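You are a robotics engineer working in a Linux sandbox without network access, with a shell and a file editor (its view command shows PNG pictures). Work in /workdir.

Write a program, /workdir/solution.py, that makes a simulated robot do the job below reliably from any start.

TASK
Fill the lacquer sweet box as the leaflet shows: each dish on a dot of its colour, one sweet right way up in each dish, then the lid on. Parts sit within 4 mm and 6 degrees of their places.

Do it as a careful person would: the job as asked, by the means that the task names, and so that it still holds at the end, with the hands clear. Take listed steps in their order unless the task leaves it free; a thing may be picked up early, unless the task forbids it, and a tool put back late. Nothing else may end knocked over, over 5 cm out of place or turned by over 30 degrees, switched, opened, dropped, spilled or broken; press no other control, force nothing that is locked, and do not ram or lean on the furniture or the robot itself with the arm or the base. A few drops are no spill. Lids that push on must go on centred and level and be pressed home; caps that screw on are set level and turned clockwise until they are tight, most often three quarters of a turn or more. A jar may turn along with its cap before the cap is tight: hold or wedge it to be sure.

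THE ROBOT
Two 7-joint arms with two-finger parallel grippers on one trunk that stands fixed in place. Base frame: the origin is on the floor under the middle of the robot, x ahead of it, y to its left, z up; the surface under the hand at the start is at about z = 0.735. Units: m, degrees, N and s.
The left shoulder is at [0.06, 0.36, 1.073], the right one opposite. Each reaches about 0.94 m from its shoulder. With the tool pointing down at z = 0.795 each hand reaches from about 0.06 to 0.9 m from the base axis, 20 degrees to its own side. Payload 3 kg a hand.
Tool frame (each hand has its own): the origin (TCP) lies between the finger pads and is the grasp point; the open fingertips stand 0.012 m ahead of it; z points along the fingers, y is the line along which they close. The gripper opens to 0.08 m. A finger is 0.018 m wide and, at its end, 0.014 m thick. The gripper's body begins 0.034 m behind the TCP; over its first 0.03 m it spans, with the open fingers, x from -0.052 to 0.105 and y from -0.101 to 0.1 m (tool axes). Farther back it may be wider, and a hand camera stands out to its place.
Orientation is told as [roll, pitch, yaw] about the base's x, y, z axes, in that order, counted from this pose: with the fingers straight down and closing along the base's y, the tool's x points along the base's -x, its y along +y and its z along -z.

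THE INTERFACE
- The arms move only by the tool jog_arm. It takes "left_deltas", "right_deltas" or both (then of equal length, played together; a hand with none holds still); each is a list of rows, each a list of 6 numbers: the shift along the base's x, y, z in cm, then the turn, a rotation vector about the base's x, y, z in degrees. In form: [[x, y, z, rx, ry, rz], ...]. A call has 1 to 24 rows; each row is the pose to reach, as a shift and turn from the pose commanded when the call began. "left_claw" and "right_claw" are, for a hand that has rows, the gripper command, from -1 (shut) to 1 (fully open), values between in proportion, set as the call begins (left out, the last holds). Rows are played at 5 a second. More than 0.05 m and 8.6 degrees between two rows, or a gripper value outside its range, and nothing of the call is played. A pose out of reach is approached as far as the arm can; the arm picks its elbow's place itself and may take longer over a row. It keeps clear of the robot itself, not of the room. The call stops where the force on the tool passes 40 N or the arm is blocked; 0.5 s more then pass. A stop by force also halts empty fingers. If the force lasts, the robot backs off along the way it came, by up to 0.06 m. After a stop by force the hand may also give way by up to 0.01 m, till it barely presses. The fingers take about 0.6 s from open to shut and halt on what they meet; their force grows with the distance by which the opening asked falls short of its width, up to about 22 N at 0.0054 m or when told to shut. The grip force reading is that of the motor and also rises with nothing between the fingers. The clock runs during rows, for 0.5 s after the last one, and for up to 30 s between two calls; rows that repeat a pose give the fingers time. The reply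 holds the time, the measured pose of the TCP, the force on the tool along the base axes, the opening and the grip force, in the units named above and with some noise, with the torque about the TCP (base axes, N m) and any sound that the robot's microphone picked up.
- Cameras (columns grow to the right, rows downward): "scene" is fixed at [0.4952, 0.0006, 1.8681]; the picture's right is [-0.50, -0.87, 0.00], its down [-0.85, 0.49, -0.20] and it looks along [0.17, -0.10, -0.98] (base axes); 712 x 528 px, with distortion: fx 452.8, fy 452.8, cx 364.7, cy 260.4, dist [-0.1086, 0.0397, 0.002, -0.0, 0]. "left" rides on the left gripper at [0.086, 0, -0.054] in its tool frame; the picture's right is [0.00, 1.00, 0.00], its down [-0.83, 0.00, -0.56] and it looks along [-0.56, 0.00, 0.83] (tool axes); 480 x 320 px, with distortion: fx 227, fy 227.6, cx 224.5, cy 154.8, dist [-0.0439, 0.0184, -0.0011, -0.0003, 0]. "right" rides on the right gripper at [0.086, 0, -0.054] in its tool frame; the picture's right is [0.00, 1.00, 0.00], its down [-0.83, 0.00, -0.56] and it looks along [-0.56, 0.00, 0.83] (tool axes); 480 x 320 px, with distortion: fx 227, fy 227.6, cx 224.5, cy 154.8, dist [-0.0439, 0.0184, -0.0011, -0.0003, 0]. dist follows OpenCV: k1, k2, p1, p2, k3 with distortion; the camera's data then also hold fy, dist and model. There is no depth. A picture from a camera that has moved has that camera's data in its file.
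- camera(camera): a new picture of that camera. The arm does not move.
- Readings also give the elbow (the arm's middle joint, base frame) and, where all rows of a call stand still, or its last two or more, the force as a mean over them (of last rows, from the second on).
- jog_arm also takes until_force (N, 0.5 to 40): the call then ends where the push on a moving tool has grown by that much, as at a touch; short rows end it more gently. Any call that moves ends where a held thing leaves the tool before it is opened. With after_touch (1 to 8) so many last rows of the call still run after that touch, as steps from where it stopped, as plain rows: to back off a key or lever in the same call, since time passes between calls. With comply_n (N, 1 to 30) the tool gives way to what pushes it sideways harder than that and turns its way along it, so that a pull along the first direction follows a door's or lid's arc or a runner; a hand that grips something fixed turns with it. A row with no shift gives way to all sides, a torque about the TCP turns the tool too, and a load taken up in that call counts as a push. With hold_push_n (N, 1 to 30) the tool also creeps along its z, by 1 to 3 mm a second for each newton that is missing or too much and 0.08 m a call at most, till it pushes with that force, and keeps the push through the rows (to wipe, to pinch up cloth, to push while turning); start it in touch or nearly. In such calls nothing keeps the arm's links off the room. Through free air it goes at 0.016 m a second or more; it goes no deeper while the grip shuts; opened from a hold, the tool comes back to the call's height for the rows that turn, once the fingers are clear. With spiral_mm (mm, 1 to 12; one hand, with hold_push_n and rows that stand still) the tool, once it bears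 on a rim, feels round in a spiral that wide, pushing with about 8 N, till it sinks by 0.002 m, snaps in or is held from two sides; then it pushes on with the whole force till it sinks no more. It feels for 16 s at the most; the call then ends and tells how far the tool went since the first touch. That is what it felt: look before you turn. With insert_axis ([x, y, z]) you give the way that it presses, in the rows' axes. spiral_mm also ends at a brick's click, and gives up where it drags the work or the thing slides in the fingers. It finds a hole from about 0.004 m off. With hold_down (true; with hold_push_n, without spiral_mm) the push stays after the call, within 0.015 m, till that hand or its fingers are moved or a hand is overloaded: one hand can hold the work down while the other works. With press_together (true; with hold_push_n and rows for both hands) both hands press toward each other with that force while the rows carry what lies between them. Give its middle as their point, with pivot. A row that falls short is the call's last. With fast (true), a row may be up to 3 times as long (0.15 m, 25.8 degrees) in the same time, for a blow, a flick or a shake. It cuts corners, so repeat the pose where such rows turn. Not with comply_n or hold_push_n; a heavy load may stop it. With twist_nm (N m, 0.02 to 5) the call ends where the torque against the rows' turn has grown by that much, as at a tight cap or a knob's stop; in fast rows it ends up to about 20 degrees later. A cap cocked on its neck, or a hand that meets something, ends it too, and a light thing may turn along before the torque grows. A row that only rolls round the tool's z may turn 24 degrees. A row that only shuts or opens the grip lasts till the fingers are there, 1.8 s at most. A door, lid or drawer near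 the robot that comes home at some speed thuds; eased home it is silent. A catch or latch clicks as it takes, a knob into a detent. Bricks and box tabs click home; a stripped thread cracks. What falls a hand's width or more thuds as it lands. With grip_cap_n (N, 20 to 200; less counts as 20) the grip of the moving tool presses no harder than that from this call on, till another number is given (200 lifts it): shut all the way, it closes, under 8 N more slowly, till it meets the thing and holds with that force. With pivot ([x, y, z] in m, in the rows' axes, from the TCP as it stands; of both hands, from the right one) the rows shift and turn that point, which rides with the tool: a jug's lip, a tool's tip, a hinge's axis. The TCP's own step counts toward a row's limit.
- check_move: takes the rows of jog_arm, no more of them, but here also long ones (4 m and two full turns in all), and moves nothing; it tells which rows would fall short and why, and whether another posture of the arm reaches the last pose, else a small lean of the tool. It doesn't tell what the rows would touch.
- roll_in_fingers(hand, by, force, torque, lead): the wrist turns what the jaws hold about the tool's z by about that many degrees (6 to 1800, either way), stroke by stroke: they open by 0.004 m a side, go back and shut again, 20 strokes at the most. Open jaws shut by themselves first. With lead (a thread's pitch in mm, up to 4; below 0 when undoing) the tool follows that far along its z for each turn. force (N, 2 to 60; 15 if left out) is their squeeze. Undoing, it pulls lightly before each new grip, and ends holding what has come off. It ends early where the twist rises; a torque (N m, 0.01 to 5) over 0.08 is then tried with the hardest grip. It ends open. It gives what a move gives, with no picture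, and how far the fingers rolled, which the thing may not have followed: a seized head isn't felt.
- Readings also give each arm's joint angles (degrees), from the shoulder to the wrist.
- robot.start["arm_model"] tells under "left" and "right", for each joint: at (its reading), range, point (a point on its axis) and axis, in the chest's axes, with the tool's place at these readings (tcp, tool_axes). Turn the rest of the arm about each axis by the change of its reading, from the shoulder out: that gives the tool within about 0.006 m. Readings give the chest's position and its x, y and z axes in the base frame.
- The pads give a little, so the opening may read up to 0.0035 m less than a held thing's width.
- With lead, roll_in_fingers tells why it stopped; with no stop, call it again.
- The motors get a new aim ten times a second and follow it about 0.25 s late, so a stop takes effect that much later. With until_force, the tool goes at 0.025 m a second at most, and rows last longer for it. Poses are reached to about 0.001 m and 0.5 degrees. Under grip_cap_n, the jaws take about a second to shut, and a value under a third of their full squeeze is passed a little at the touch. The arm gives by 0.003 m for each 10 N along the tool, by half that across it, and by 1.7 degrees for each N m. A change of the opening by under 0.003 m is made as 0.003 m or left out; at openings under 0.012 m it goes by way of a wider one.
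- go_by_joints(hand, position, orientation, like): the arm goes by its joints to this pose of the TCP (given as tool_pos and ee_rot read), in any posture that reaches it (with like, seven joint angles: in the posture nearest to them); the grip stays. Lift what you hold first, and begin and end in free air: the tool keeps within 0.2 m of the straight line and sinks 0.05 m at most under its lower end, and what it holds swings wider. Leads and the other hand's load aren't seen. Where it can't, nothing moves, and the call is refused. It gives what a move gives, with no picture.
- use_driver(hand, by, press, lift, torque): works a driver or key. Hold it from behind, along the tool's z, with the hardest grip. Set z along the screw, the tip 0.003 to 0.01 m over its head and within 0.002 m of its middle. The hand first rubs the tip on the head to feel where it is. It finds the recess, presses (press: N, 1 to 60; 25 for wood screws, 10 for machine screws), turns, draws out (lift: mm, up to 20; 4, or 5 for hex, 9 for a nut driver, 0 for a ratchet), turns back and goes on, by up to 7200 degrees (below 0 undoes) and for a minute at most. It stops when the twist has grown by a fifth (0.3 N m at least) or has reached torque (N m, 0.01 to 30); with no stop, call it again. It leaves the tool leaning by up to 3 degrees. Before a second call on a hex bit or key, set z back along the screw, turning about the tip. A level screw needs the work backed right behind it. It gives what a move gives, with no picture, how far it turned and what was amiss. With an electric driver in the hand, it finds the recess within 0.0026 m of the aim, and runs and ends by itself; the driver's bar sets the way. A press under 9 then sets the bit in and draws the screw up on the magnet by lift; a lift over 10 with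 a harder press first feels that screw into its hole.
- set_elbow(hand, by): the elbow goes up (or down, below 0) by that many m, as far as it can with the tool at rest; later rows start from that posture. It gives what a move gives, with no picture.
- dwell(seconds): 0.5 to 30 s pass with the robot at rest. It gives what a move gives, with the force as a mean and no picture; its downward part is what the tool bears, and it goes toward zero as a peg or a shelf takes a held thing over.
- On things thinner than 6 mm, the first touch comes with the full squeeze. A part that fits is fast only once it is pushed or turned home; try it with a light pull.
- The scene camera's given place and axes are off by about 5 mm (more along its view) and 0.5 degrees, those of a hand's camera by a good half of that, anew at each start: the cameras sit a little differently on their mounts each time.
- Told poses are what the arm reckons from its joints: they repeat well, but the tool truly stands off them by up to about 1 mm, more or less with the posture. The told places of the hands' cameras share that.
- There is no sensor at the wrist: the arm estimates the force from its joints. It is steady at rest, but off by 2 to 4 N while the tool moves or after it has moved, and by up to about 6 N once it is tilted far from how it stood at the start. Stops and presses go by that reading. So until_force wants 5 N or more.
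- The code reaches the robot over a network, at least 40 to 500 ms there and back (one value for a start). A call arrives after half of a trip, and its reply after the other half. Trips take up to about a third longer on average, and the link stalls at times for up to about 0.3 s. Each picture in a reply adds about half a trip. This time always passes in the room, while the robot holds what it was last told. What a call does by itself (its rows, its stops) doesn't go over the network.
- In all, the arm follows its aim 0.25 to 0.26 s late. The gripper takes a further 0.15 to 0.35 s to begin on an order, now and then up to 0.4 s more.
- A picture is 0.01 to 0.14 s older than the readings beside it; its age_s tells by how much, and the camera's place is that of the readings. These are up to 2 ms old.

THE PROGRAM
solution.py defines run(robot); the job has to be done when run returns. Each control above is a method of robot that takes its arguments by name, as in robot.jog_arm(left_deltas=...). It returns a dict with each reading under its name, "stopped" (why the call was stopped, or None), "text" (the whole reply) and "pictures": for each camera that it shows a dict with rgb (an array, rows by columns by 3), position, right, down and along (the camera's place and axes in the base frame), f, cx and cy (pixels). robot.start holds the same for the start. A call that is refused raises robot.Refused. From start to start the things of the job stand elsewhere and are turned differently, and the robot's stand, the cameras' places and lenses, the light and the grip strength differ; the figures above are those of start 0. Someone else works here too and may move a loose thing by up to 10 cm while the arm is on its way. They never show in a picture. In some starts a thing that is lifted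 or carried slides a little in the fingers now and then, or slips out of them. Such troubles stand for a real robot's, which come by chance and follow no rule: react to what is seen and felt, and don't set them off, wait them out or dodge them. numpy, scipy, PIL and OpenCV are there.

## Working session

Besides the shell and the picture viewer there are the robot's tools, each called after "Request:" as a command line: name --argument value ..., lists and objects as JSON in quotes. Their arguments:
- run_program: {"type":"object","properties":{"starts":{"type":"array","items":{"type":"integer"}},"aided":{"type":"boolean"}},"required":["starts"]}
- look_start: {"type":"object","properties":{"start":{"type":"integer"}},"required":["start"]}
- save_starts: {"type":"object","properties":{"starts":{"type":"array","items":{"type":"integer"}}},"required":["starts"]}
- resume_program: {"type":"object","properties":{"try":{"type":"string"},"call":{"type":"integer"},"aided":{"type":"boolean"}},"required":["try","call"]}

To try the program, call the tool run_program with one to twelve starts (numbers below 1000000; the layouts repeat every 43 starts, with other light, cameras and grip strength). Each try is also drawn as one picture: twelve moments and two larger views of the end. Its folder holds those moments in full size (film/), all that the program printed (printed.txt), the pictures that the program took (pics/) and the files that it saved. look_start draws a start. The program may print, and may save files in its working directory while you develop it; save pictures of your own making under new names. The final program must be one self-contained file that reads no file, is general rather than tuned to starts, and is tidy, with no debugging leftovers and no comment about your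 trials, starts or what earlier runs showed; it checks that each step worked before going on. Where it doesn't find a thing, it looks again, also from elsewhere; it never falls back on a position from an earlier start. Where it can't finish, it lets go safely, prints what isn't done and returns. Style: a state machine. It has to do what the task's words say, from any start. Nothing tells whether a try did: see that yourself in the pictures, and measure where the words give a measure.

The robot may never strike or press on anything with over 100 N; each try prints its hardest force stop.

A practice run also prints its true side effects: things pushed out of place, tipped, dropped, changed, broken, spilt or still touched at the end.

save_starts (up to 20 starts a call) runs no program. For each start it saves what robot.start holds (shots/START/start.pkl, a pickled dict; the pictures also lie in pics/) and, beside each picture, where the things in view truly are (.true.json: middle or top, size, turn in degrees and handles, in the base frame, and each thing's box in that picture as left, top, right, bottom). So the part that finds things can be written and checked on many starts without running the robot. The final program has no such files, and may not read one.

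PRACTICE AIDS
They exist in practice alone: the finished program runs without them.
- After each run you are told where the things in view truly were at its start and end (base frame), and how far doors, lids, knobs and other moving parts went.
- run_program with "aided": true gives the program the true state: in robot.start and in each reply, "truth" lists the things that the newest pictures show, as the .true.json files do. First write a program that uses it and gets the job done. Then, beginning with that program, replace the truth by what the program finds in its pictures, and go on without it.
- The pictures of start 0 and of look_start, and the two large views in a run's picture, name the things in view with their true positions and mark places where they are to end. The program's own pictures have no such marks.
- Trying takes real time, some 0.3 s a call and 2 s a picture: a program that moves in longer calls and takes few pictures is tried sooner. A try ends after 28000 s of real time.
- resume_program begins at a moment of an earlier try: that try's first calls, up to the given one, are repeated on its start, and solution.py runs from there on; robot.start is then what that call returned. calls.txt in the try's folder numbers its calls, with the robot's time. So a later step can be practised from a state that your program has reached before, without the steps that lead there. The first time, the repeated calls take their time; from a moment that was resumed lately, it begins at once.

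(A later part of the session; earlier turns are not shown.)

Request:
run_program --starts '[42,85,128,171,214,257]' --aided true

```text
start 42: the program ran to its end; ended at 152 s after 76 calls; force stops 0; side effects: none; picture: runs/023_start42/film.png
truly, at the start (base frame, m): pink fan dish middle [0.756, 0.242, 0.761], turned -90.0 degrees; mooncake middle [0.522, -0.324, 0.759], turned -90.0 degrees; green fan dish middle [0.764, 0.083, 0.761], turned -102.0 degrees; white pastry middle [0.543, -0.117, 0.759], turned -104.0 degrees; pink fan dish middle [0.651, 0.1, 0.761], turned -90.0 degrees; mooncake middle [0.528, -0.568, 0.759], turned 39.0 degrees; green fan dish middle [0.651, 0.242, 0.761], turned -90.0 degrees; white pastry middle [0.522, -0.397, 0.759], turned -90.0 degrees; pink fan dish middle [0.528, 0.269, 0.761], turned 22.0 degrees; mooncake middle [0.463, -0.171, 0.757], turned 167.0 degrees; green fan dish middle [0.546, 0.1, 0.761], turned -90.0 degrees; white pastry middle [0.485, -0.477, 0.759], turned 53.0 degrees; yellow six-sided dish middle [0.536, -0.029, 0.761], turned 122.0 degrees; dried persimmon middle [0.474, -0.238, 0.757], turned 165.0 degrees; lacquer lid middle [0.692, -0.435, 0.768], turned -90.0 degrees; lacquer sweet box middle [0.698, -0.13, 0.77], turned -90.0 degrees
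truly, at the end (base frame, m): pink fan dish middle [0.756, 0.242, 0.761], turned -90.0 degrees; mooncake middle [0.522, -0.324, 0.759], turned -90.0 degrees; green fan dish middle [0.764, 0.083, 0.761], turned -102.0 degrees; white pastry middle [0.543, -0.118, 0.759], turned -104.0 degrees; pink fan dish middle [0.651, 0.1, 0.761], turned -90.0 degrees; mooncake middle [0.528, -0.568, 0.759], turned 39.0 degrees; green fan dish middle [0.651, 0.242, 0.761], turned -90.0 degrees; white pastry middle [0.522, -0.396, 0.759], turned -89.0 degrees; pink fan dish middle [0.528, 0.269, 0.761], turned 22.0 degrees; mooncake middle [0.463, -0.171, 0.757], turned 166.0 degrees; green fan dish middle [0.546, 0.1, 0.761], turned -90.0 degrees; white pastry middle [0.485, -0.477, 0.759], turned 45.0 degrees; yellow six-sided dish middle [0.536, -0.029, 0.761], turned 122.0 degrees; dried persimmon middle [0.474, -0.238, 0.757], turned 165.0 degrees; lacquer lid middle [0.692, -0.435, 0.768], turned -90.0 degrees; sweet box board middle [0.64, -0.13, 0.741], turned -90.0 degrees
A 0.033 35.0/6.1>35.0/6.4 up 35.0/6.8>35.0/6.8 | 34.7/6.8>34.7/6.9 up 34.7/7.0>34.7/7.1 | 34.3/6.9>34.3/7.2 up 34.3/7.2>34.3/6.9
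W 0.04 40.3/1.3(z0.1,F-0.2)>40.3/0.6 up 40.3/1.1>40.3/1.1 | 40.3/0.9(z1.5,F0.8)>40.3/0.4 up 40.3/0.7>40.3/1.1 | 39.9/0.0(z0.4,F-0.6)>39.9/0.5 up 39.9/0.4>39.9/0.7
A 0.0315 32.7/7.1>32.7/7.3 up 32.7/6.2>32.7/6.9 | 33.0/6.3>33.0/6.2 up 33.0/5.8>33.0/5.5 | 32.7/7.0>32.7/6.8 up 32.7/6.7>32.7/6.9

start 85: the program ran to its end; ended at 141 s after 76 calls; force stops 0; side effects: sb cake6 broken; picture: runs/023_start85/film.png
truly, at the start (base frame, m): pink fan dish middle [0.756, 0.242, 0.761], turned -90.0 degrees; mooncake middle [0.522, -0.324, 0.759], turned -90.0 degrees; green fan dish middle [0.764, 0.083, 0.761], turned -102.0 degrees; white pastry middle [0.543, -0.117, 0.759], turned -104.0 degrees; pink fan dish middle [0.651, 0.1, 0.761], turned -90.0 degrees; mooncake middle [0.528, -0.568, 0.759], turned 39.0 degrees; green fan dish middle [0.651, 0.242, 0.761], turned -90.0 degrees; white pastry middle [0.522, -0.397, 0.759], turned -90.0 degrees; pink fan dish middle [0.528, 0.269, 0.761], turned 22.0 degrees; mooncake middle [0.463, -0.171, 0.757], turned 167.0 degrees; green fan dish middle [0.546, 0.1, 0.761], turned -90.0 degrees; white pastry middle [0.485, -0.477, 0.759], turned 53.0 degrees; yellow six-sided dish middle [0.536, -0.029, 0.761], turned 122.0 degrees; dried persimmon middle [0.474, -0.238, 0.757], turned 165.0 degrees; lacquer lid middle [0.692, -0.435, 0.768], turned -90.0 degrees; sweet box board middle [0.64, -0.13, 0.741], turned -90.0 degrees
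truly, at the end (base frame, m): pink fan dish middle [0.756, 0.242, 0.761], turned -90.0 degrees; mooncake middle [0.522, -0.324, 0.759], turned -90.0 degrees; green fan dish middle [0.764, 0.083, 0.761], turned -102.0 degrees; white pastry middle [0.521, -0.164, 0.759], turned -102.0 degrees; pink fan dish middle [0.651, 0.1, 0.761], turned -90.0 degrees; mooncake middle [0.528, -0.568, 0.759], turned 39.0 degrees; green fan dish middle [0.651, 0.242, 0.761], turned -90.0 degrees; white pastry middle [0.522, -0.397, 0.759], turned -91.0 degrees; pink fan dish middle [0.528, 0.269, 0.761], turned 22.0 degrees; mooncake middle [0.463, -0.171, 0.757], turned 166.0 degrees; green fan dish middle [0.546, 0.1, 0.761], turned -90.0 degrees; white pastry middle [0.487, -0.477, 0.759], turned 45.0 degrees; yellow six-sided dish middle [0.536, -0.029, 0.761], turned 122.0 degrees; dried persimmon middle [0.474, -0.238, 0.757], turned 165.0 degrees; lacquer lid middle [0.692, -0.435, 0.768], turned -90.0 degrees; sweet box board middle [0.64, -0.13, 0.741], turned -90.0 degrees
A 0.033 33.3/0.1>33.3/0.2 up 33.3/0.0>33.3/0.1 | 32.9/0.1>32.9/0.0 up 32.9/0.1>32.9/0.0 | 32.9/0.0>32.9/0.1 up 32.9/0.0>32.9/0.1
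W 0.04 40.7/2.0(z2.2,F0.5)>40.3/1.2 up 40.3/1.0>40.3/1.5 | 39.6/0.1(z-0.6,F-0.4)>40.0/1.4 up 40.0/1.2>40.0/1.6 | 39.6/1.5(z1.1,F1.3)>39.6/1.9 up 39.2/1.6>39.2/1.0
A 0.0315 32.9/6.2>32.9/6.2 up 32.9/6.1>32.9/6.3 | 32.6/6.8>32.6/6.2 up 32.6/5.8>32.6/6.2 | 31.1/2.4!>27.4/13.5 up 31.1/0.0>31.1/0.0

start 128: the program ran to its end; ended at 147 s after 76 calls; force stops 1, the hardest at 40 N; side effects: sb cake2 broken; sb cake6 broken; picture: runs/023_start128/film.png
truly, at the start (base frame, m): pink fan dish middle [0.756, 0.242, 0.761], turned -90.0 degrees; mooncake middle [0.522, -0.324, 0.759], turned -90.0 degrees; green fan dish middle [0.764, 0.083, 0.761], turned -102.0 degrees; white pastry middle [0.543, -0.117, 0.759], turned -104.0 degrees; pink fan dish middle [0.651, 0.1, 0.761], turned -90.0 degrees; mooncake middle [0.528, -0.568, 0.759], turned 39.0 degrees; green fan dish middle [0.651, 0.242, 0.761], turned -90.0 degrees; white pastry middle [0.522, -0.397, 0.759], turned -90.0 degrees; pink fan dish middle [0.528, 0.269, 0.761], turned 22.0 degrees; mooncake middle [0.463, -0.171, 0.757], turned 167.0 degrees; green fan dish middle [0.546, 0.1, 0.761], turned -90.0 degrees; white pastry middle [0.485, -0.477, 0.759], turned 53.0 degrees; yellow six-sided dish middle [0.536, -0.029, 0.761], turned 122.0 degrees; lacquer lid middle [0.692, -0.435, 0.768], turned -90.0 degrees; lacquer sweet box middle [0.698, -0.13, 0.77], turned -90.0 degrees; sweet box board middle [0.64, -0.13, 0.741], turned -90.0 degrees
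truly, at the end (base frame, m): pink fan dish middle [0.756, 0.242, 0.761], turned -90.0 degrees; mooncake middle [0.522, -0.324, 0.759], turned -90.0 degrees; green fan dish middle [0.764, 0.083, 0.761], turned -102.0 degrees; white pastry middle [0.593, -0.116, 0.759], turned -82.0 degrees; pink fan dish middle [0.651, 0.1, 0.761], turned -90.0 degrees; mooncake middle [0.528, -0.568, 0.759], turned 39.0 degrees; green fan dish middle [0.651, 0.242, 0.761], turned -90.0 degrees; white pastry middle [0.521, -0.396, 0.759], turned -89.0 degrees; pink fan dish middle [0.528, 0.269, 0.761], turned 22.0 degrees; mooncake middle [0.463, -0.171, 0.757], turned 166.0 degrees; green fan dish middle [0.546, 0.1, 0.761], turned -90.0 degrees; white pastry middle [0.485, -0.477, 0.759], turned 46.0 degrees; yellow six-sided dish middle [0.536, -0.029, 0.761], turned 122.0 degrees; dried persimmon middle [0.474, -0.238, 0.757], turned 166.0 degrees; lacquer lid middle [0.692, -0.435, 0.768], turned -90.0 degrees; sweet box board middle [0.64, -0.13, 0.741], turned -90.0 degrees
A 0.033 33.0/0.6!>33.2/1.9 up 33.2/1.7>33.2/0.8 | 32.1/2.0!>32.1/2.9 up 32.1/2.7>32.1/2.4 | 33.5/0.1!>33.2/0.3 up 33.0/0.1>33.0/0.0
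W 0.04 40.3/1.9(z1.8,F2.8)>40.3/2.4 up 40.0/1.0>40.0/0.9 | 40.2/1.2(z1.0,F2.5)>40.0/1.1 up 40.2/1.5>40.2/0.7 | 40.5/2.8(z1.7,F0.4)>40.5/0.9 up 40.5/0.5>40.5/0.6
A 0.0315 30.9/1.1!>31.5/1.3 up 31.1/0.2>31.1/0.0 | 26.0/14.8!>26.5/14.2 up 31.6/0.1>31.6/0.1 | 31.6/0.8>31.6/0.6 up 31.4/0.1!>31.4/0.1

start 171: the program ran to its end; ended at 148 s after 76 calls; force stops 0; side effects: none; picture: runs/023_start171/film.png
truly, at the start (base frame, m): pink fan dish middle [0.756, 0.242, 0.761], turned -90.0 degrees; mooncake middle [0.522, -0.324, 0.759], turned -90.0 degrees; green fan dish middle [0.764, 0.083, 0.761], turned -102.0 degrees; white pastry middle [0.543, -0.117, 0.759], turned -104.0 degrees; pink fan dish middle [0.651, 0.1, 0.761], turned -90.0 degrees; mooncake middle [0.528, -0.568, 0.759], turned 39.0 degrees; green fan dish middle [0.651, 0.242, 0.761], turned -90.0 degrees; white pastry middle [0.522, -0.397, 0.759], turned -90.0 degrees; pink fan dish middle [0.528, 0.269, 0.761], turned 22.0 degrees; mooncake middle [0.463, -0.171, 0.757], turned 167.0 degrees; green fan dish middle [0.546, 0.1, 0.761], turned -90.0 degrees; white pastry middle [0.485, -0.477, 0.759], turned 53.0 degrees; yellow six-sided dish middle [0.536, -0.029, 0.761], turned 122.0 degrees; dried persimmon middle [0.474, -0.238, 0.757], turned 165.0 degrees; lacquer lid middle [0.692, -0.435, 0.768], turned -90.0 degrees; sweet box board middle [0.64, -0.13, 0.741], turned -90.0 degrees
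truly, at the end (base frame, m): pink fan dish middle [0.756, 0.242, 0.761], turned -90.0 degrees; mooncake middle [0.522, -0.324, 0.759], turned -90.0 degrees; green fan dish middle [0.764, 0.083, 0.761], turned -102.0 degrees; white pastry middle [0.543, -0.118, 0.759], turned -103.0 degrees; pink fan dish middle [0.651, 0.1, 0.761], turned -90.0 degrees; mooncake middle [0.528, -0.568, 0.759], turned 39.0 degrees; green fan dish middle [0.651, 0.242, 0.761], turned -90.0 degrees; white pastry middle [0.523, -0.399, 0.759], turned -89.0 degrees; pink fan dish middle [0.528, 0.269, 0.761], turned 22.0 degrees; mooncake middle [0.463, -0.171, 0.757], turned 166.0 degrees; green fan dish middle [0.546, 0.1, 0.761], turned -90.0 degrees; white pastry middle [0.485, -0.478, 0.759], turned 45.0 degrees; yellow six-sided dish middle [0.536, -0.029, 0.761], turned 122.0 degrees; dried persimmon middle [0.474, -0.238, 0.757], turned 165.0 degrees; lacquer lid middle [0.692, -0.435, 0.768], turned -90.0 degrees; sweet box board middle [0.64, -0.13, 0.741], turned -90.0 degrees
A 0.033 34.2/6.9>34.2/7.0 up 34.2/6.9>34.2/6.8 | 34.7/6.1>34.7/6.2 up 34.7/5.9>34.7/6.5 | 34.4/6.8>34.4/6.7 up 34.4/6.6>34.4/6.7
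W 0.04 40.3/1.7(z1.4,F1.5)>40.2/1.4 up 40.3/1.2>40.3/1.4 | 40.0/0.1(z0.1,F0.3)>40.2/0.8 up 40.2/1.5>40.2/0.2 | 33.9/14.6(z0.4,F0.7)>40.0/1.3 up 40.0/0.6>40.0/1.1
A 0.0315 32.8/7.4>32.6/6.7 up 32.6/6.2>32.6/6.0 | 33.3/6.5>33.3/6.3 up 33.3/7.0>33.3/6.1 | 32.8/6.5>32.8/6.6 up 32.6/5.5>32.6/5.7

start 214: the program ran to its end; ended at 153 s after 76 calls; force stops 0; side effects: sb cake2 broken; sb cake4 broken; sb cake6 broken; picture: runs/023_start214/film.png
truly, at the start (base frame, m): pink fan dish middle [0.756, 0.242, 0.761], turned -90.0 degrees; mooncake middle [0.522, -0.324, 0.759], turned -90.0 degrees; green fan dish middle [0.764, 0.083, 0.761], turned -102.0 degrees; white pastry middle [0.543, -0.117, 0.759], turned -104.0 degrees; pink fan dish middle [0.651, 0.1, 0.761], turned -90.0 degrees; mooncake middle [0.528, -0.568, 0.759], turned 39.0 degrees; green fan dish middle [0.651, 0.242, 0.761], turned -90.0 degrees; white pastry middle [0.522, -0.397, 0.759], turned -90.0 degrees; pink fan dish middle [0.528, 0.269, 0.761], turned 22.0 degrees; mooncake middle [0.463, -0.171, 0.757], turned 167.0 degrees; green fan dish middle [0.546, 0.1, 0.761], turned -90.0 degrees; white pastry middle [0.485, -0.477, 0.759], turned 53.0 degrees; yellow six-sided dish middle [0.536, -0.029, 0.761], turned 122.0 degrees; dried persimmon middle [0.474, -0.238, 0.757], turned 165.0 degrees; lacquer lid middle [0.692, -0.435, 0.768], turned -90.0 degrees; lacquer sweet box middle [0.698, -0.13, 0.77], turned -90.0 degrees
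truly, at the end (base frame, m): pink fan dish middle [0.756, 0.242, 0.761], turned -90.0 degrees; mooncake middle [0.522, -0.324, 0.759], turned -90.0 degrees; green fan dish middle [0.764, 0.083, 0.761], turned -102.0 degrees; white pastry middle [0.544, -0.119, 0.759], turned -100.0 degrees; pink fan dish middle [0.651, 0.1, 0.761], turned -90.0 degrees; mooncake middle [0.528, -0.568, 0.759], turned 39.0 degrees; green fan dish middle [0.651, 0.242, 0.761], turned -90.0 degrees; white pastry middle [0.524, -0.397, 0.758], turned -92.0 degrees; pink fan dish middle [0.528, 0.269, 0.761], turned 22.0 degrees; mooncake middle [0.463, -0.171, 0.757], turned 166.0 degrees; green fan dish middle [0.546, 0.1, 0.761], turned -90.0 degrees; white pastry middle [0.488, -0.478, 0.759], turned 46.0 degrees; yellow six-sided dish middle [0.536, -0.029, 0.761], turned 122.0 degrees; dried persimmon middle [0.474, -0.238, 0.757], turned 165.0 degrees; lacquer lid middle [0.692, -0.435, 0.768], turned -90.0 degrees; sweet box board middle [0.64, -0.13, 0.741], turned -90.0 degrees
A 0.033 34.6/7.2>34.6/7.3 up 34.6/7.0>34.6/7.2 | 34.4/7.2>34.4/7.1 up 34.4/7.5>34.4/6.9 | 33.0/1.1!>33.4/1.3 up 33.4/1.1>33.4/1.1
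W 0.04 40.5/0.4(z5.0,F11.4)>40.6/0.6 up 40.3/0.1>40.3/0.1 | 40.2/0.1(z-0.2,F2.6)>40.3/1.2 up 40.3/1.0>40.3/0.5 | 32.0/7.8(z1.8,F2.8)>39.7/1.1 up 39.7/0.9>39.7/0.8
A 0.0315 30.7/9.4!>30.6/8.1 up 30.6/7.7>30.6/8.3 | 30.6/8.4!>30.4/8.3 up 30.4/8.7>30.4/8.5 | 30.7/7.2!>30.6/6.9 up 32.0/0.1>32.0/0.1

start 257: the program ran to its end; ended at 145 s after 76 calls; force stops 0; side effects: sb cake2 broken; sb cake6 broken; picture: runs/023_start257/film.png
truly, at the start (base frame, m): pink fan dish middle [0.756, 0.242, 0.761], turned -90.0 degrees; mooncake middle [0.522, -0.324, 0.759], turned -90.0 degrees; green fan dish middle [0.764, 0.083, 0.761], turned -102.0 degrees; white pastry middle [0.543, -0.117, 0.759], turned -104.0 degrees; pink fan dish middle [0.651, 0.1, 0.761], turned -90.0 degrees; mooncake middle [0.528, -0.568, 0.759], turned 39.0 degrees; green fan dish middle [0.651, 0.242, 0.761], turned -90.0 degrees; white pastry middle [0.522, -0.397, 0.759], turned -90.0 degrees; pink fan dish middle [0.528, 0.269, 0.761], turned 22.0 degrees; mooncake middle [0.463, -0.171, 0.757], turned 167.0 degrees; green fan dish middle [0.546, 0.1, 0.761], turned -90.0 degrees; white pastry middle [0.485, -0.477, 0.759], turned 53.0 degrees; yellow six-sided dish middle [0.536, -0.029, 0.761], turned 122.0 degrees; dried persimmon middle [0.474, -0.238, 0.757], turned 166.0 degrees; lacquer lid middle [0.692, -0.435, 0.768], turned -90.0 degrees; lacquer sweet box middle [0.698, -0.13, 0.77], turned -90.0 degrees
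truly, at the end (base frame, m): pink fan dish middle [0.756, 0.242, 0.761], turned -90.0 degrees; mooncake middle [0.522, -0.324, 0.759], turned -90.0 degrees; green fan dish middle [0.764, 0.083, 0.761], turned -102.0 degrees; white pastry middle [0.543, -0.117, 0.759], turned -102.0 degrees; pink fan dish middle [0.651, 0.1, 0.761], turned -90.0 degrees; mooncake middle [0.528, -0.568, 0.759], turned 39.0 degrees; green fan dish middle [0.651, 0.242, 0.761], turned -90.0 degrees; white pastry middle [0.522, -0.397, 0.759], turned -90.0 degrees; pink fan dish middle [0.528, 0.269, 0.761], turned 22.0 degrees; mooncake middle [0.463, -0.171, 0.757], turned 166.0 degrees; green fan dish middle [0.546, 0.1, 0.761], turned -90.0 degrees; white pastry middle [0.485, -0.477, 0.759], turned 46.0 degrees; yellow six-sided dish middle [0.536, -0.029, 0.761], turned 122.0 degrees; dried persimmon middle [0.474, -0.238, 0.757], turned 166.0 degrees; lacquer lid middle [0.692, -0.435, 0.768], turned -90.0 degrees; sweet box board middle [0.64, -0.13, 0.741], turned -90.0 degrees
A 0.033 33.0/2.0!>33.3/1.9 up 33.3/1.6>33.3/1.7 | 33.0/1.2!>33.0/1.7 up 33.0/2.2>33.0/2.1 | 33.3/1.4>33.3/1.2 up 33.3/1.3>33.3/1.4
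W 0.04 32.6/7.2(z2.8,F3.0)>40.5/1.2 up 40.5/1.2>40.5/1.0 | 39.4/2.1(z1.8,F6.9)>39.4/1.4 up 39.4/1.3>39.4/1.3 | 32.6/7.8(z1.2,F2.3)>40.1/1.3 up 40.1/1.2>40.1/1.1
A 0.0315 32.6/6.5>32.6/6.9 up 32.0/3.9>32.0/3.7 | 32.0/5.8>31.6/1.6 up 31.3/0.5!>31.6/1.1 | 32.0/1.4>32.0/1.0 up 31.6/0.0!>31.6/0.1
```

```bash
cd /workdir; ls; ls runs | tail -30; wc -l src/*.py; cat build.sh; cat src/p1.py
```

```text
build.sh
dev
pics
runs
shots
solution.py
src
start0
016_start7
016_start8
016_start9
017_start25
018_start25
019_start25
020_start25
021_start1
021_start5
021_start6
021_start7
021_start9
022_start10
022_start14
022_start2
022_start25
022_start27
022_start3
022_start33
022_start35
022_start4
022_start42
022_start5
022_start6
023_start128
023_start171
023_start214
023_start257
023_start42
023_start85
  152 src/p1.py
  432 src/p2.py
  409 src/p3.py
  401 src/p4.py
 1394 total
#!/bin/bash
cd /workdir
if [ "$1" = final ]; then cat src/p[1-9].py > solution.py; else cat src/p[1-9].py dev/shim.py > solution.py; fi
python -c "import ast;ast.parse(open('/workdir/solution.py').read())" && wc -l solution.py
"""Fill the lacquer sweet box: seven dishes, one sweet in each, then the lid.

Units are metres and degrees, in the base frame. The pose of a thing is that of
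the middle of its top face; a fan dish's x axis points to its wide side.
"""
from copy import copy
from dataclasses import dataclass, field, replace
from itertools import product

import cv2
import numpy as np
from scipy.spatial.transform import Rotation

# ---------------------------------------------------------------- the things

TABLE_Z = 0.735
BOARD_Z = 0.747
BOX_FLOOR_Z = 0.753
DISH_FLOOR = 0.003
DOT_RADIUS, DOT_RING, DOT_DEPTH = 0.0122, 0.0679, 0.0393
FAN_RING = 0.0647                   # from the box's middle to a seated fan dish's
SEAT_DEPTH = 0.012                  # from the box's rim down to a seated dish's
BOARD_HALF = np.array([0.17, 0.45])

DISHES = ("yellow", "pink", "green")
SWEETS = ("mooncake", "pastry", "persimmon")
FILLING = {"pink": "mooncake", "green": "pastry", "yellow": "persimmon"}

HEIGHT = {"board": 0.012, "box": 0.046, "lid": 0.016, "yellow": 0.028, "pink": 0.028,
          "green": 0.028, "mooncake": 0.024, "pastry": 0.025, "persimmon": 0.021}
RADIUS = {"mooncake": 0.0214, "pastry": 0.0219, "persimmon": 0.022}
# Radii of a sweet's upper and lower edge.
ROUNDING = {"mooncake": (0.005, 0.0037), "pastry": (0.0135, 0.0087), "persimmon": (0.01, 0.0087)}
TAPER = {"box": 0.0, "lid": -0.0023, "yellow": 0.0018, "pink": 0.0018, "green": 0.0018}
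SYMMETRY = {"board": 180, "box": 120, "lid": 60, "yellow": 60, "pink": 360, "green": 360}
UP = np.array([0.0, 0.0, 1.0])


def heading(angle):
    """Level unit vectors at these angles from the x axis."""
    a = np.radians(angle)
    return np.stack([np.cos(a), np.sin(a), np.zeros_like(a)], -1)


def about(axis, angle):
    return Rotation.from_euler(axis, angle, degrees=True).as_matrix()


def turned(vector):
    return Rotation.from_rotvec(vector).as_matrix()


def wrap(angle, period=360.0, middle=0.0):
    return (angle - middle + period / 2) % period - period / 2 + middle


def unit(v):
    return v / (np.linalg.norm(v, axis=-1, keepdims=True) + 1e-12)


def apart(a, b):
    """Level distance between two points."""
    return float(np.hypot(a[0] - b[0], a[1] - b[1]))


def at_height(point, z):
    return np.array([point[0], point[1], z])


class Polygon:
    """A convex outline, given by the direction and the distance of each side."""

    def __init__(self, angles, distances, wall=0.0):
        self.angles = np.array(angles, float)
        self.normals = heading(self.angles)
        self.distances = np.array(distances, float)
        self.wall = wall

    def corners(self, inset=0.0, z=0.0):
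        """Corner k is where side k begins."""
        n, d = self.normals[:, :2], self.distances - inset
        return np.array([[*np.linalg.solve([n[k - 1], n[k]], [d[k - 1], d[k]]), z]
                         for k in range(len(d))])

    def outside(self, points):
        """How far the points lie beyond the outline; negative within it."""
        return (points @ self.normals.T - self.distances).max(-1)


SIX = np.arange(6) * 60.0
FAN = Polygon([0, 120, 180, 240], [0.03215, 0.03155, 0.03215, 0.03155], 0.00265)
SHAPE = {"pink": FAN, "green": FAN,
         "yellow": Polygon(SIX, [0.0304] * 6, 0.0026),
         "box": Polygon(SIX, [0.10255] * 6, 0.0047),
         "lid": Polygon(SIX, [0.1072] * 6),
         "board": Polygon([0, 90, 180, 270], np.tile(BOARD_HALF, 2))}


@dataclass(eq=False)
class Thing:
    kind: str
    top: np.ndarray
    axes: np.ndarray = field(default_factory=lambda: np.eye(3))
    match: float = 0.0      # share of the outline in view that a picture confirmed
    shown: float = 0.0      # share of the outline that was in view
    evidence: float = 0.0   # number of outline points confirmed

    @property
    def yaw(self):
        return float(np.degrees(np.arctan2(self.axes[1, 0], self.axes[0, 0])))

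    @property
    def tilt(self):
        return float(np.degrees(np.arccos(min(1.0, self.axes[2, 2]))))

    @property
    def middle(self):
        return self.top - self.axes[:, 2] * HEIGHT[self.kind] / 2

    @property
    def foot(self):
        return self.top - self.axes[:, 2] * HEIGHT[self.kind]

    def to_base(self, points):
        return self.top + np.asarray(points) @ self.axes.T

    def to_own(self, points):
        return (np.asarray(points) - self.top) @ self.axes

    def outside(self, points):
        """Level distance of the points from the thing; negative over it."""
        points = np.asarray(points)
        if self.kind in SWEETS:
            return np.linalg.norm((points - self.middle)[..., :2], axis=-1) - RADIUS[self.kind]
        return SHAPE[self.kind].outside((points - self.top) @ about("z", self.yaw))

    def hull(self):
        """Points whose convex hull holds the thing."""
        ring = (RADIUS[self.kind] * heading(np.arange(0, 360, 30)) if self.kind in SWEETS
                else SHAPE[self.kind].corners())
        return self.to_base(np.vstack([ring, ring - UP * HEIGHT[self.kind]]))


def standing(kind, point, yaw=0.0, support=BOARD_Z):
    return Thing(kind, at_height(point, support + HEIGHT[kind]), about("z", yaw))


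# Colour and place of the dot in each slot of the box, whose x axis points to a green one.
DOTS = [("yellow", np.zeros(3))] + [(("green", "pink")[k % 2], DOT_RING * heading(SIX[k])) for k in range(6)]
# The seated dishes, in the box's frame.
SEATS = [Thing(colour, at_height(place * FAN_RING / DOT_RING, -SEAT_DEPTH), about("z", SIX[slot - 1]))
         for slot, (colour, place) in enumerate(DOTS)]
```

```bash
cd /workdir; cat src/p3.py
```

```text
# ---------------------------------------------------------------- the arms

DOWNWARD = np.diag([-1.0, 1.0, -1.0])       # the tool's axes at no roll, pitch or yaw
TIP = 0.012                                 # from the TCP to the fingertips
TRAVEL_Z = 0.838
WRIST_BACK, WRIST_SIDE, ARM_LENGTH = 0.207, 0.088, 0.7145
WRIST_PLAY = 158.0                          # yaw to either side of the wrist's middle


@dataclass
class Pose:
    """A pose of the tool. The yaw is not wrapped, as the wrist cannot turn round and round.

    Pitch leans the fingers away from the camera, roll leans them along the line of closing.
    """
    point: np.ndarray
    yaw: float = 0.0
    pitch: float = 0.0
    roll: float = 0.0

    @property
    def angles(self):
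        return np.array([self.yaw, self.pitch, self.roll])

    @property
    def axes(self):
        return Rotation.from_euler("ZYX", self.angles * [1, -1, 1], degrees=True).as_matrix() @ DOWNWARD

    def at(self, z):
        return replace(self, point=at_height(self.point, z))

    def shifted(self, shift):
        return replace(self, point=self.point + shift)


def pose_of(point, axes, near_yaw):
    yaw, pitch, roll = Rotation.from_matrix(axes @ DOWNWARD).as_euler("ZYX", degrees=True)
    return Pose(np.array(point, float), wrap(yaw, 360, near_yaw), -pitch, roll)


class Arm:
    def __init__(self, robot, name, readings):
        self.robot, self.name, self.readings = robot, name, readings
        self.side = 1 if name == "left" else -1
        start = robot.start
        self.shoulder = (np.array(start["chest position"])
                         + np.array(start["arm_model"][name]["point"][1]) @ np.array(start["chest axes"]))
        picture, pose = start["pictures"][name], self.pose
        camera = Rotation.from_matrix(np.array([picture[k] for k in ("right", "down", "along")]).T)
        self.mount = ((np.array(picture["position"]) - pose.point) @ pose.axes,
                      pose.axes.T @ camera.as_matrix())
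        self.calibrated = False

    def reading(self, name):
        return self.readings[f"{self.name}_{name}"]

    @property
    def pose(self):
        point = self.reading("tool_pos")
        axes = Rotation.from_euler("xyz", self.reading("ee_rot"), degrees=True).as_matrix() @ DOWNWARD
        return pose_of(point, axes, self.middle_yaw(point))

    def middle_yaw(self, point):
        """The tool's yaw with the last joint in the middle of its range."""
        x, y = np.asarray(point)[:2] - self.shoulder[:2]
        return np.degrees(np.arctan2(y, x)) - 45 * self.side

    def reaches(self, pose):
        along = pose.axes[:, 2]
        wrist = pose.point - WRIST_BACK * along - self.shoulder
        length = np.hypot(np.linalg.norm(np.cross(wrist, along)) - WRIST_SIDE, wrist @ along)
        return length < ARM_LENGTH and abs(pose.yaw - self.middle_yaw(pose.point)) < WRIST_PLAY

    def within_reach(self, pose):
        """The pose, drawn toward the shoulder as far as it takes to reach it."""
        inward = 0.005 * unit((self.shoulder - pose.point) * [1, 1, 0])
        for _ in range(80):
            if self.reaches(pose):
                break
            pose = pose.shifted(inward)
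        return pose

    def jog(self, rows, opening=None, **options):
        options[f"{self.name}_deltas"] = [[float(v) for v in row] for row in rows]
        if opening is not None:
            options[f"{self.name}_claw"] = float(np.clip(opening / 0.04 - 1, -1, 1))
        reply = self.robot.jog_arm(**options)
        self.readings.update(reply)
        return reply["stopped"]

    def move(self, goal, opening=None, step=0.04, touch=None):
        """Go straight to a pose. True if it got there, False if something was in its way.

        A call also ends where the grip seems to lose its load. The move goes on from there,
        and what the hand holds is checked at its end.
        """
        options = {} if touch is None else {"until_force": touch}
        for _ in range(12):
            now = self.pose
            shift, turn = goal.point - now.point, goal.angles - now.angles
            count = int(max(np.linalg.norm(shift) / step, np.abs(turn).sum() / 8)) + 1
            rows = []
            for share in np.arange(1, min(count, 20) + 1) / count:
                axes = Pose(None, *(now.angles + share * turn)).axes
                rows.append([*(100 * share * shift),
                             *Rotation.from_matrix(axes @ now.axes.T).as_rotvec(degrees=True)])
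            stopped = self.jog(rows + rows[-1:] * (count <= 20), opening, **options)
            if stopped and "left the tool" not in stopped:
                return False
            if count <= 20 and not stopped:
                return True
        return False

    def rise(self, z, opening=None):
        return self.pose.point[2] > z - 0.003 or self.move(self.pose.at(z), opening, step=0.02)

    def travel(self, goal, opening=None):
        """Go to a pose over the top of everything on the board."""
        if not self.rise(TRAVEL_Z):
            return False
        if goal.point[2] < TRAVEL_Z - 0.02 and not self.move(goal.at(TRAVEL_Z), opening):
            return False
        return self.move(goal, opening)

    def grip(self, opening):
        self.jog([[0.0] * 6] * 4, opening)

    def wiggle(self, radius, depth):
        """Press down by a little and go round in a widening spiral, then back to its middle."""
        share = np.sqrt(np.linspace(0, 1, 22))
        points = np.vstack([radius * share[:, None] * heading(3 * 360 * share), np.zeros((2, 3))])
        self.jog(np.hstack([100 * (points - depth * UP), np.zeros_like(points)]))

    def park(self):
        self.travel(Pose(self.shoulder + [0.34, 0.13 * self.side, -0.09]))

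    def view(self, picture):
        pose = self.pose
        return View(picture, pose.point, pose.axes, self.reading("opening"), self.mount)

    def look(self):
        return self.view(self.robot.camera(camera=self.name)["pictures"][self.name])


# ---------------------------------------------------------------- planning

@dataclass
class Grip:
    """A way to hold a thing."""
    name: str
    offset: np.ndarray      # of the TCP from the thing's top, in its frame
    yaws: tuple             # of the tool against the thing
    approach: float         # opening before and after
    closed: float           # opening asked for
    holds: tuple            # openings that show the thing is held
    leans: list


def leans(pitches, rolls):
    pairs = product({0, *pitches, *(-p for p in pitches)}, {0, *rolls, *(-r for r in rolls)})
    return sorted(pairs, key=lambda pair: lean_cost(*pair))


def lean_cost(pitch, roll):
    return abs(pitch) + 2.5 * abs(roll)


def spreading(kind):
    """Both fingers inside the dish, spread against two parallel walls.

    A fan dish is held high up, or the outer finger would meet the box's rim.
    """
    yaws, z = (tuple(SIX + 30), -0.001) if kind == "yellow" else ((90.0, 270.0), 0.003)
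    return Grip("spread", z * UP, yaws, 0.012, 0.05, (0.024, 0.042), leans((5, 10, 14), (3, 6, 8, 10)))


def pinches(kind):
    """One wall of the dish between the fingers; this allows a long lean."""
    shape = SHAPE[kind]
    corners = shape.corners(shape.wall / 2, -0.005)
    return [Grip("pinch", (corners[k] + corners[(k + 1) % len(corners)]) / 2, (angle + 90, angle + 270),
                 0.024, 0.0, (0.0008, 0.007), leans((8, 15, 20, 25, 30), (4,)))
            for k, angle in enumerate(shape.angles)]


# The shut fingers in a dish, to draw it nearer.
HOOK = Grip("hook", -0.003 * UP, tuple(np.arange(0, 360, 10.0)), 0.0, 0.0, (), leans((20, 25, 30, 35, 40), ()))
HOOK_PLAY = 0.018

RELEASE_OPENING = 0.05
SOFT_OPENING = {"mooncake": 0.039, "pastry": 0.0405, "persimmon": 0.038}
TIPS_OVER_FOOT = {"mooncake": 0.012, "pastry": 0.009, "persimmon": 0.008}


def around(sweet, board, approach):
    """A light grip round a sweet; one that lies aslant is taken along the line that it tilts about."""
    z, yaws = sweet.foot[2] + TIPS_OVER_FOOT[sweet.kind] + TIP, tuple(np.arange(0, 360, 15.0))
    if is_aslant(sweet, board):
        z = max(BOARD_Z + 0.002 + TIP, sweet.middle[2] + 0.007)
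        beyond = SHAPE["board"].normals @ board.to_own(sweet.middle) - SHAPE["board"].distances
        outward = board.yaw + SHAPE["board"].angles[beyond.argmax()]
        yaws = (outward, outward + 180)
    return Grip("around", at_height(sweet.middle, z) - sweet.top, yaws, approach, SOFT_OPENING[sweet.kind],
                (0.0, 0.05), leans((5, 10, 15, 20), (4, 8)))


def is_aslant(sweet, board):
    return sweet.tilt > 8 or 0.001 < board.outside(sweet.middle) < 0.017


KNOB = Grip("knob", 0.014 * UP, tuple(np.arange(0, 360, 30.0)), 0.055, 0.0, (0.02, 0.032), leans((5, 10), ()))
KNOB_RADIUS, KNOB_HEIGHT = 0.014, 0.027


def grips_for(thing, board):
    """The ways to hold a thing; only the first one goes into the box."""
    if thing.kind in SWEETS:
        return [around(thing, board, 0.062), around(thing, board, 0.051)]
    return [KNOB] if thing.kind == "lid" else [spreading(thing.kind), *pinches(thing.kind)]


BODY = np.array([*product(np.linspace(-0.052, 0.105, 17), np.linspace(-0.1, 0.1, 21), (-0.034,)),
                 *product((-0.06, 0.12), np.linspace(-0.1, 0.1, 5), (-0.07, -0.12))])
FINGER = np.array([*product((-0.009, 0.0, 0.009), (0.0, 0.007, 0.014), (TIP, -0.004)),
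                   *product((-0.01, 0.0, 0.01), (0.02, 0.028), (-0.02,))])


def finger_points(opening):
    return np.vstack([(FINGER + [0, opening / 2, 0]) * [1, side, 1] for side in (-1, 1)])


def yaw_of(thing):
    return 0.0 if thing.kind in SWEETS else thing.yaw


def grasp_pose(arm, thing, grip, yaw, pitch, roll):
    """The pose that takes this grip, with the tool at this yaw against the thing."""
    frame = np.eye(3) if thing.kind in SWEETS else thing.axes
    point = thing.top + frame @ grip.offset
    return pose_of(point, frame @ Pose(point, yaw, pitch, roll).axes, arm.middle_yaw(point))


class Room:
    """What a hand has to keep clear of."""

    def __init__(self, board, things, tried):
        self.board, self.things = board, things
        self.tried = tried      # poses of the tool at which something went wrong

    def clearance(self, pose, opening, but=()):
        """The least distance between the hand and any thing, counted up to 15 mm."""
        points = pose.point + np.vstack([BODY, finger_points(opening)]) @ pose.axes.T
        z = points[:, 2]
        gaps = [0.015, z.min() - TABLE_Z, np.maximum(self.board.outside(points), z - BOARD_Z).min()]
        behind = self.board.to_own(points)[:, 0] - BOARD_HALF[0]
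        # the leaflet leans back from behind the board
        gaps.append(np.maximum(0.023 - behind, np.minimum(z - 0.79, (z - TABLE_Z) / 2 + 0.02 - behind)).min())
        for thing in self.things:
            if any(thing is other for other in but) or apart(thing.top, pose.point) > 0.3:
                continue
            beyond = thing.outside(points)
            if thing.kind == "box":
                beyond = np.abs(beyond + 0.0025) - 0.004
            if thing.kind == "lid":
                knob = np.linalg.norm((points - thing.top)[:, :2], axis=1) - KNOB_RADIUS
                gaps.append(np.maximum(knob, z - thing.top[2] - KNOB_HEIGHT).min())
            gaps.append(np.maximum(beyond, z - thing.hull()[:, 2].max()).min())
        return min(gaps)

    def is_free(self, thing, but):
        """Whether a thing could stand there, wholly on the board and apart from the rest."""
        rim = thing.hull()
        rim = np.vstack([rim, (rim + np.roll(rim, 1, 0)) / 2, thing.top])
        return self.board.outside(rim).max() < -0.008 and all(
            other.outside(rim).min() > 0.015 and thing.outside(other.hull()).min() > 0.015
            for other in self.things if other is not but and apart(other.top, thing.top) < 0.3)


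@dataclass
class Carry:
    """One thing taken from where it is to a goal."""
    arm: Arm
    thing: Thing
    grip: Grip
    yaw: float          # of the tool against the thing, as it is taken
    place: Pose         # of the tool at the goal
    goal: Thing
    slot: int           # of the box; None for a place on the board
    cost: float

    @property
    def pick(self):
        return grasp_pose(self.arm, self.thing, self.grip, self.yaw, self.place.pitch, self.place.roll)


def pose_cost(arm, room, pose, opening, but):
    """How awkward a pose is; None if it cannot be taken."""
    if not arm.reaches(pose):
        return None
    gap = room.clearance(pose, opening, but)
    if gap < 0.0009:
        return None
    repeats = sum(apart(pose.point, old.point) < 0.015 and abs(pose.yaw - old.yaw) < 40 for old in room.tried)
    return 1500 * max(0.0, 0.008 - gap) + ((pose.yaw - arm.middle_yaw(pose.point)) / 80) ** 2 + 6 * repeats


def over_rim(pose):
    """The pose, at the height where the fingertips just clear a seated dish: they don't fit into it."""
    lowest = (finger_points(RELEASE_OPENING) @ pose.axes.T)[:, 2].min()
    return pose.at(BOX_FLOOR_Z + HEIGHT["pink"] + 0.0015 - lowest)


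def leans_on_rim(pose, goal):
    """Whether the fingers in a fan dish lean so far toward its wide side that they meet the box."""
    return goal.kind in ("pink", "green") and -pose.axes[:, 2] @ goal.axes[:, 0] > np.sin(np.radians(3.5))


def ways_to_take(arm, room, thing, grip, pitch, roll):
    """Cost and yaw of each way to take a grip at this lean."""
    picks = [(pose_cost(arm, room, grasp_pose(arm, thing, grip, yaw, pitch, roll), grip.approach, [thing]), yaw)
             for yaw in grip.yaws]
    return [pick for pick in picks if pick[0] is not None]


def plan_carry(arm, room, thing, grip, goal, slot=None):
    """The least awkward way to take a thing to a goal so that it arrives level, or None."""
    best = None
    for pitch, roll in grip.leans:
        lean = lean_cost(pitch, roll)
        if best and lean > best.cost:
            break
        picks = ways_to_take(arm, room, thing, grip, pitch, roll)
        if thing.kind in SWEETS:
            options = product(sorted(picks)[:1], np.arange(0, 360, 15.0))
        else:
            repeats = np.arange(0, 360, SYMMETRY[thing.kind])
            options = [(pick, pick[1] + repeat) for pick in picks for repeat in repeats]
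        for (pick_cost, yaw), goal_yaw in options:
            place = grasp_pose(arm, goal, grip, goal_yaw, pitch, roll)
            if thing.kind in SWEETS and slot is not None:
                place = over_rim(place)
            elif slot is not None and leans_on_rim(place, goal):
                continue
            place_cost = pose_cost(arm, room, place, min(grip.approach, RELEASE_OPENING), [thing])
            if place_cost is None:
                continue
            pick_yaw = grasp_pose(arm, thing, grip, yaw, pitch, roll).yaw
            cost = lean + pick_cost + place_cost + abs(place.yaw - pick_yaw) / 120
            if best is None or cost < best.cost:
                best = Carry(arm, thing, grip, yaw, place, goal, slot, cost)
    return best


def plan_relay(arms, room, thing, usable):
    """Move a thing to a free place on the board from where it is usable, or None."""
    board, right = room.board, arms[0]
    spots = board.to_base([(x, y, 0.0) for x in np.arange(-0.12, 0.06, 0.03) for y in np.arange(-0.39, 0.4, 0.03)])
    spots = [spot for spot in spots if right.reaches(Pose(spot + 0.03 * unit(spot - right.shoulder)))]
    spots.sort(key=lambda spot: apart(spot, thing.top))
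    ways = [(arm, grip) for arm, grip in product(arms, grips_for(thing, board))
            if any(ways_to_take(arm, room, thing, grip, *lean) for lean in grip.leans)]
    turns = (0,) if thing.kind in SWEETS else (0, 40, -40, 80, -80, 120, -120, 180)
    options = []
    for spot in spots if ways else ():
        for turn in turns:
            level = standing(thing.kind, spot, yaw_of(thing) + turn)
            if not (room.is_free(level, thing) and usable(level)):
                continue
            goal = level
            if thing.kind in SWEETS and is_aslant(thing, board):
                goal = replace(thing, top=at_height(spot, thing.top[2] + BOARD_Z - TABLE_Z))
            for arm, grip in ways:
                carry = plan_carry(arm, room, thing, grip, goal)
                if carry:
                    options.append(replace(carry, cost=carry.cost + 6 * (arm is not right)))
            if options:
                return cheapest(options)
    return None


def plan_drag(arms, room, dish):
    """Draw a dish that no grip reaches along the board toward a shoulder, or None."""
    options = []
    for arm, nearer, turn in product(arms, arms, (0, 25, -25)):
        way = about("z", turn) @ unit((nearer.shoulder - dish.top) * [1, 1, 0])
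        stations = [replace(dish, top=dish.top + length * way) for length in (0.03, 0.05, 0.07)]
        carry = all(room.is_free(new, dish) for new in stations) and plan_carry(arm, room, dish, HOOK, stations[-1])
        if carry:
            costs = [pose_cost(arm, room, carry.pick.shifted(length * way), HOOK.closed, [dish])
                     for length in np.arange(0.01, 0.1, 0.01)]
            if None not in costs:
                options.append(replace(carry, cost=carry.cost + max(costs)))
    return cheapest(options)


def cheapest(carries):
    return min(filter(None, carries), key=lambda carry: carry.cost, default=None)


def aim(pose, held, goal):
    """The tool pose that brings a held thing from where it hangs to its goal."""
    if held.kind in SWEETS:
        return pose.shifted((goal.middle - held.middle) * [1, 1, 0])
    turn = about("z", wrap(goal.yaw - held.yaw, SYMMETRY[held.kind]))
    if held.tilt > 1.5:
        turn = turn @ turned(np.cross(held.axes[:, 2], UP))
    return pose_of(goal.foot + turn @ (pose.point - held.foot), turn @ pose.axes, pose.yaw)
```

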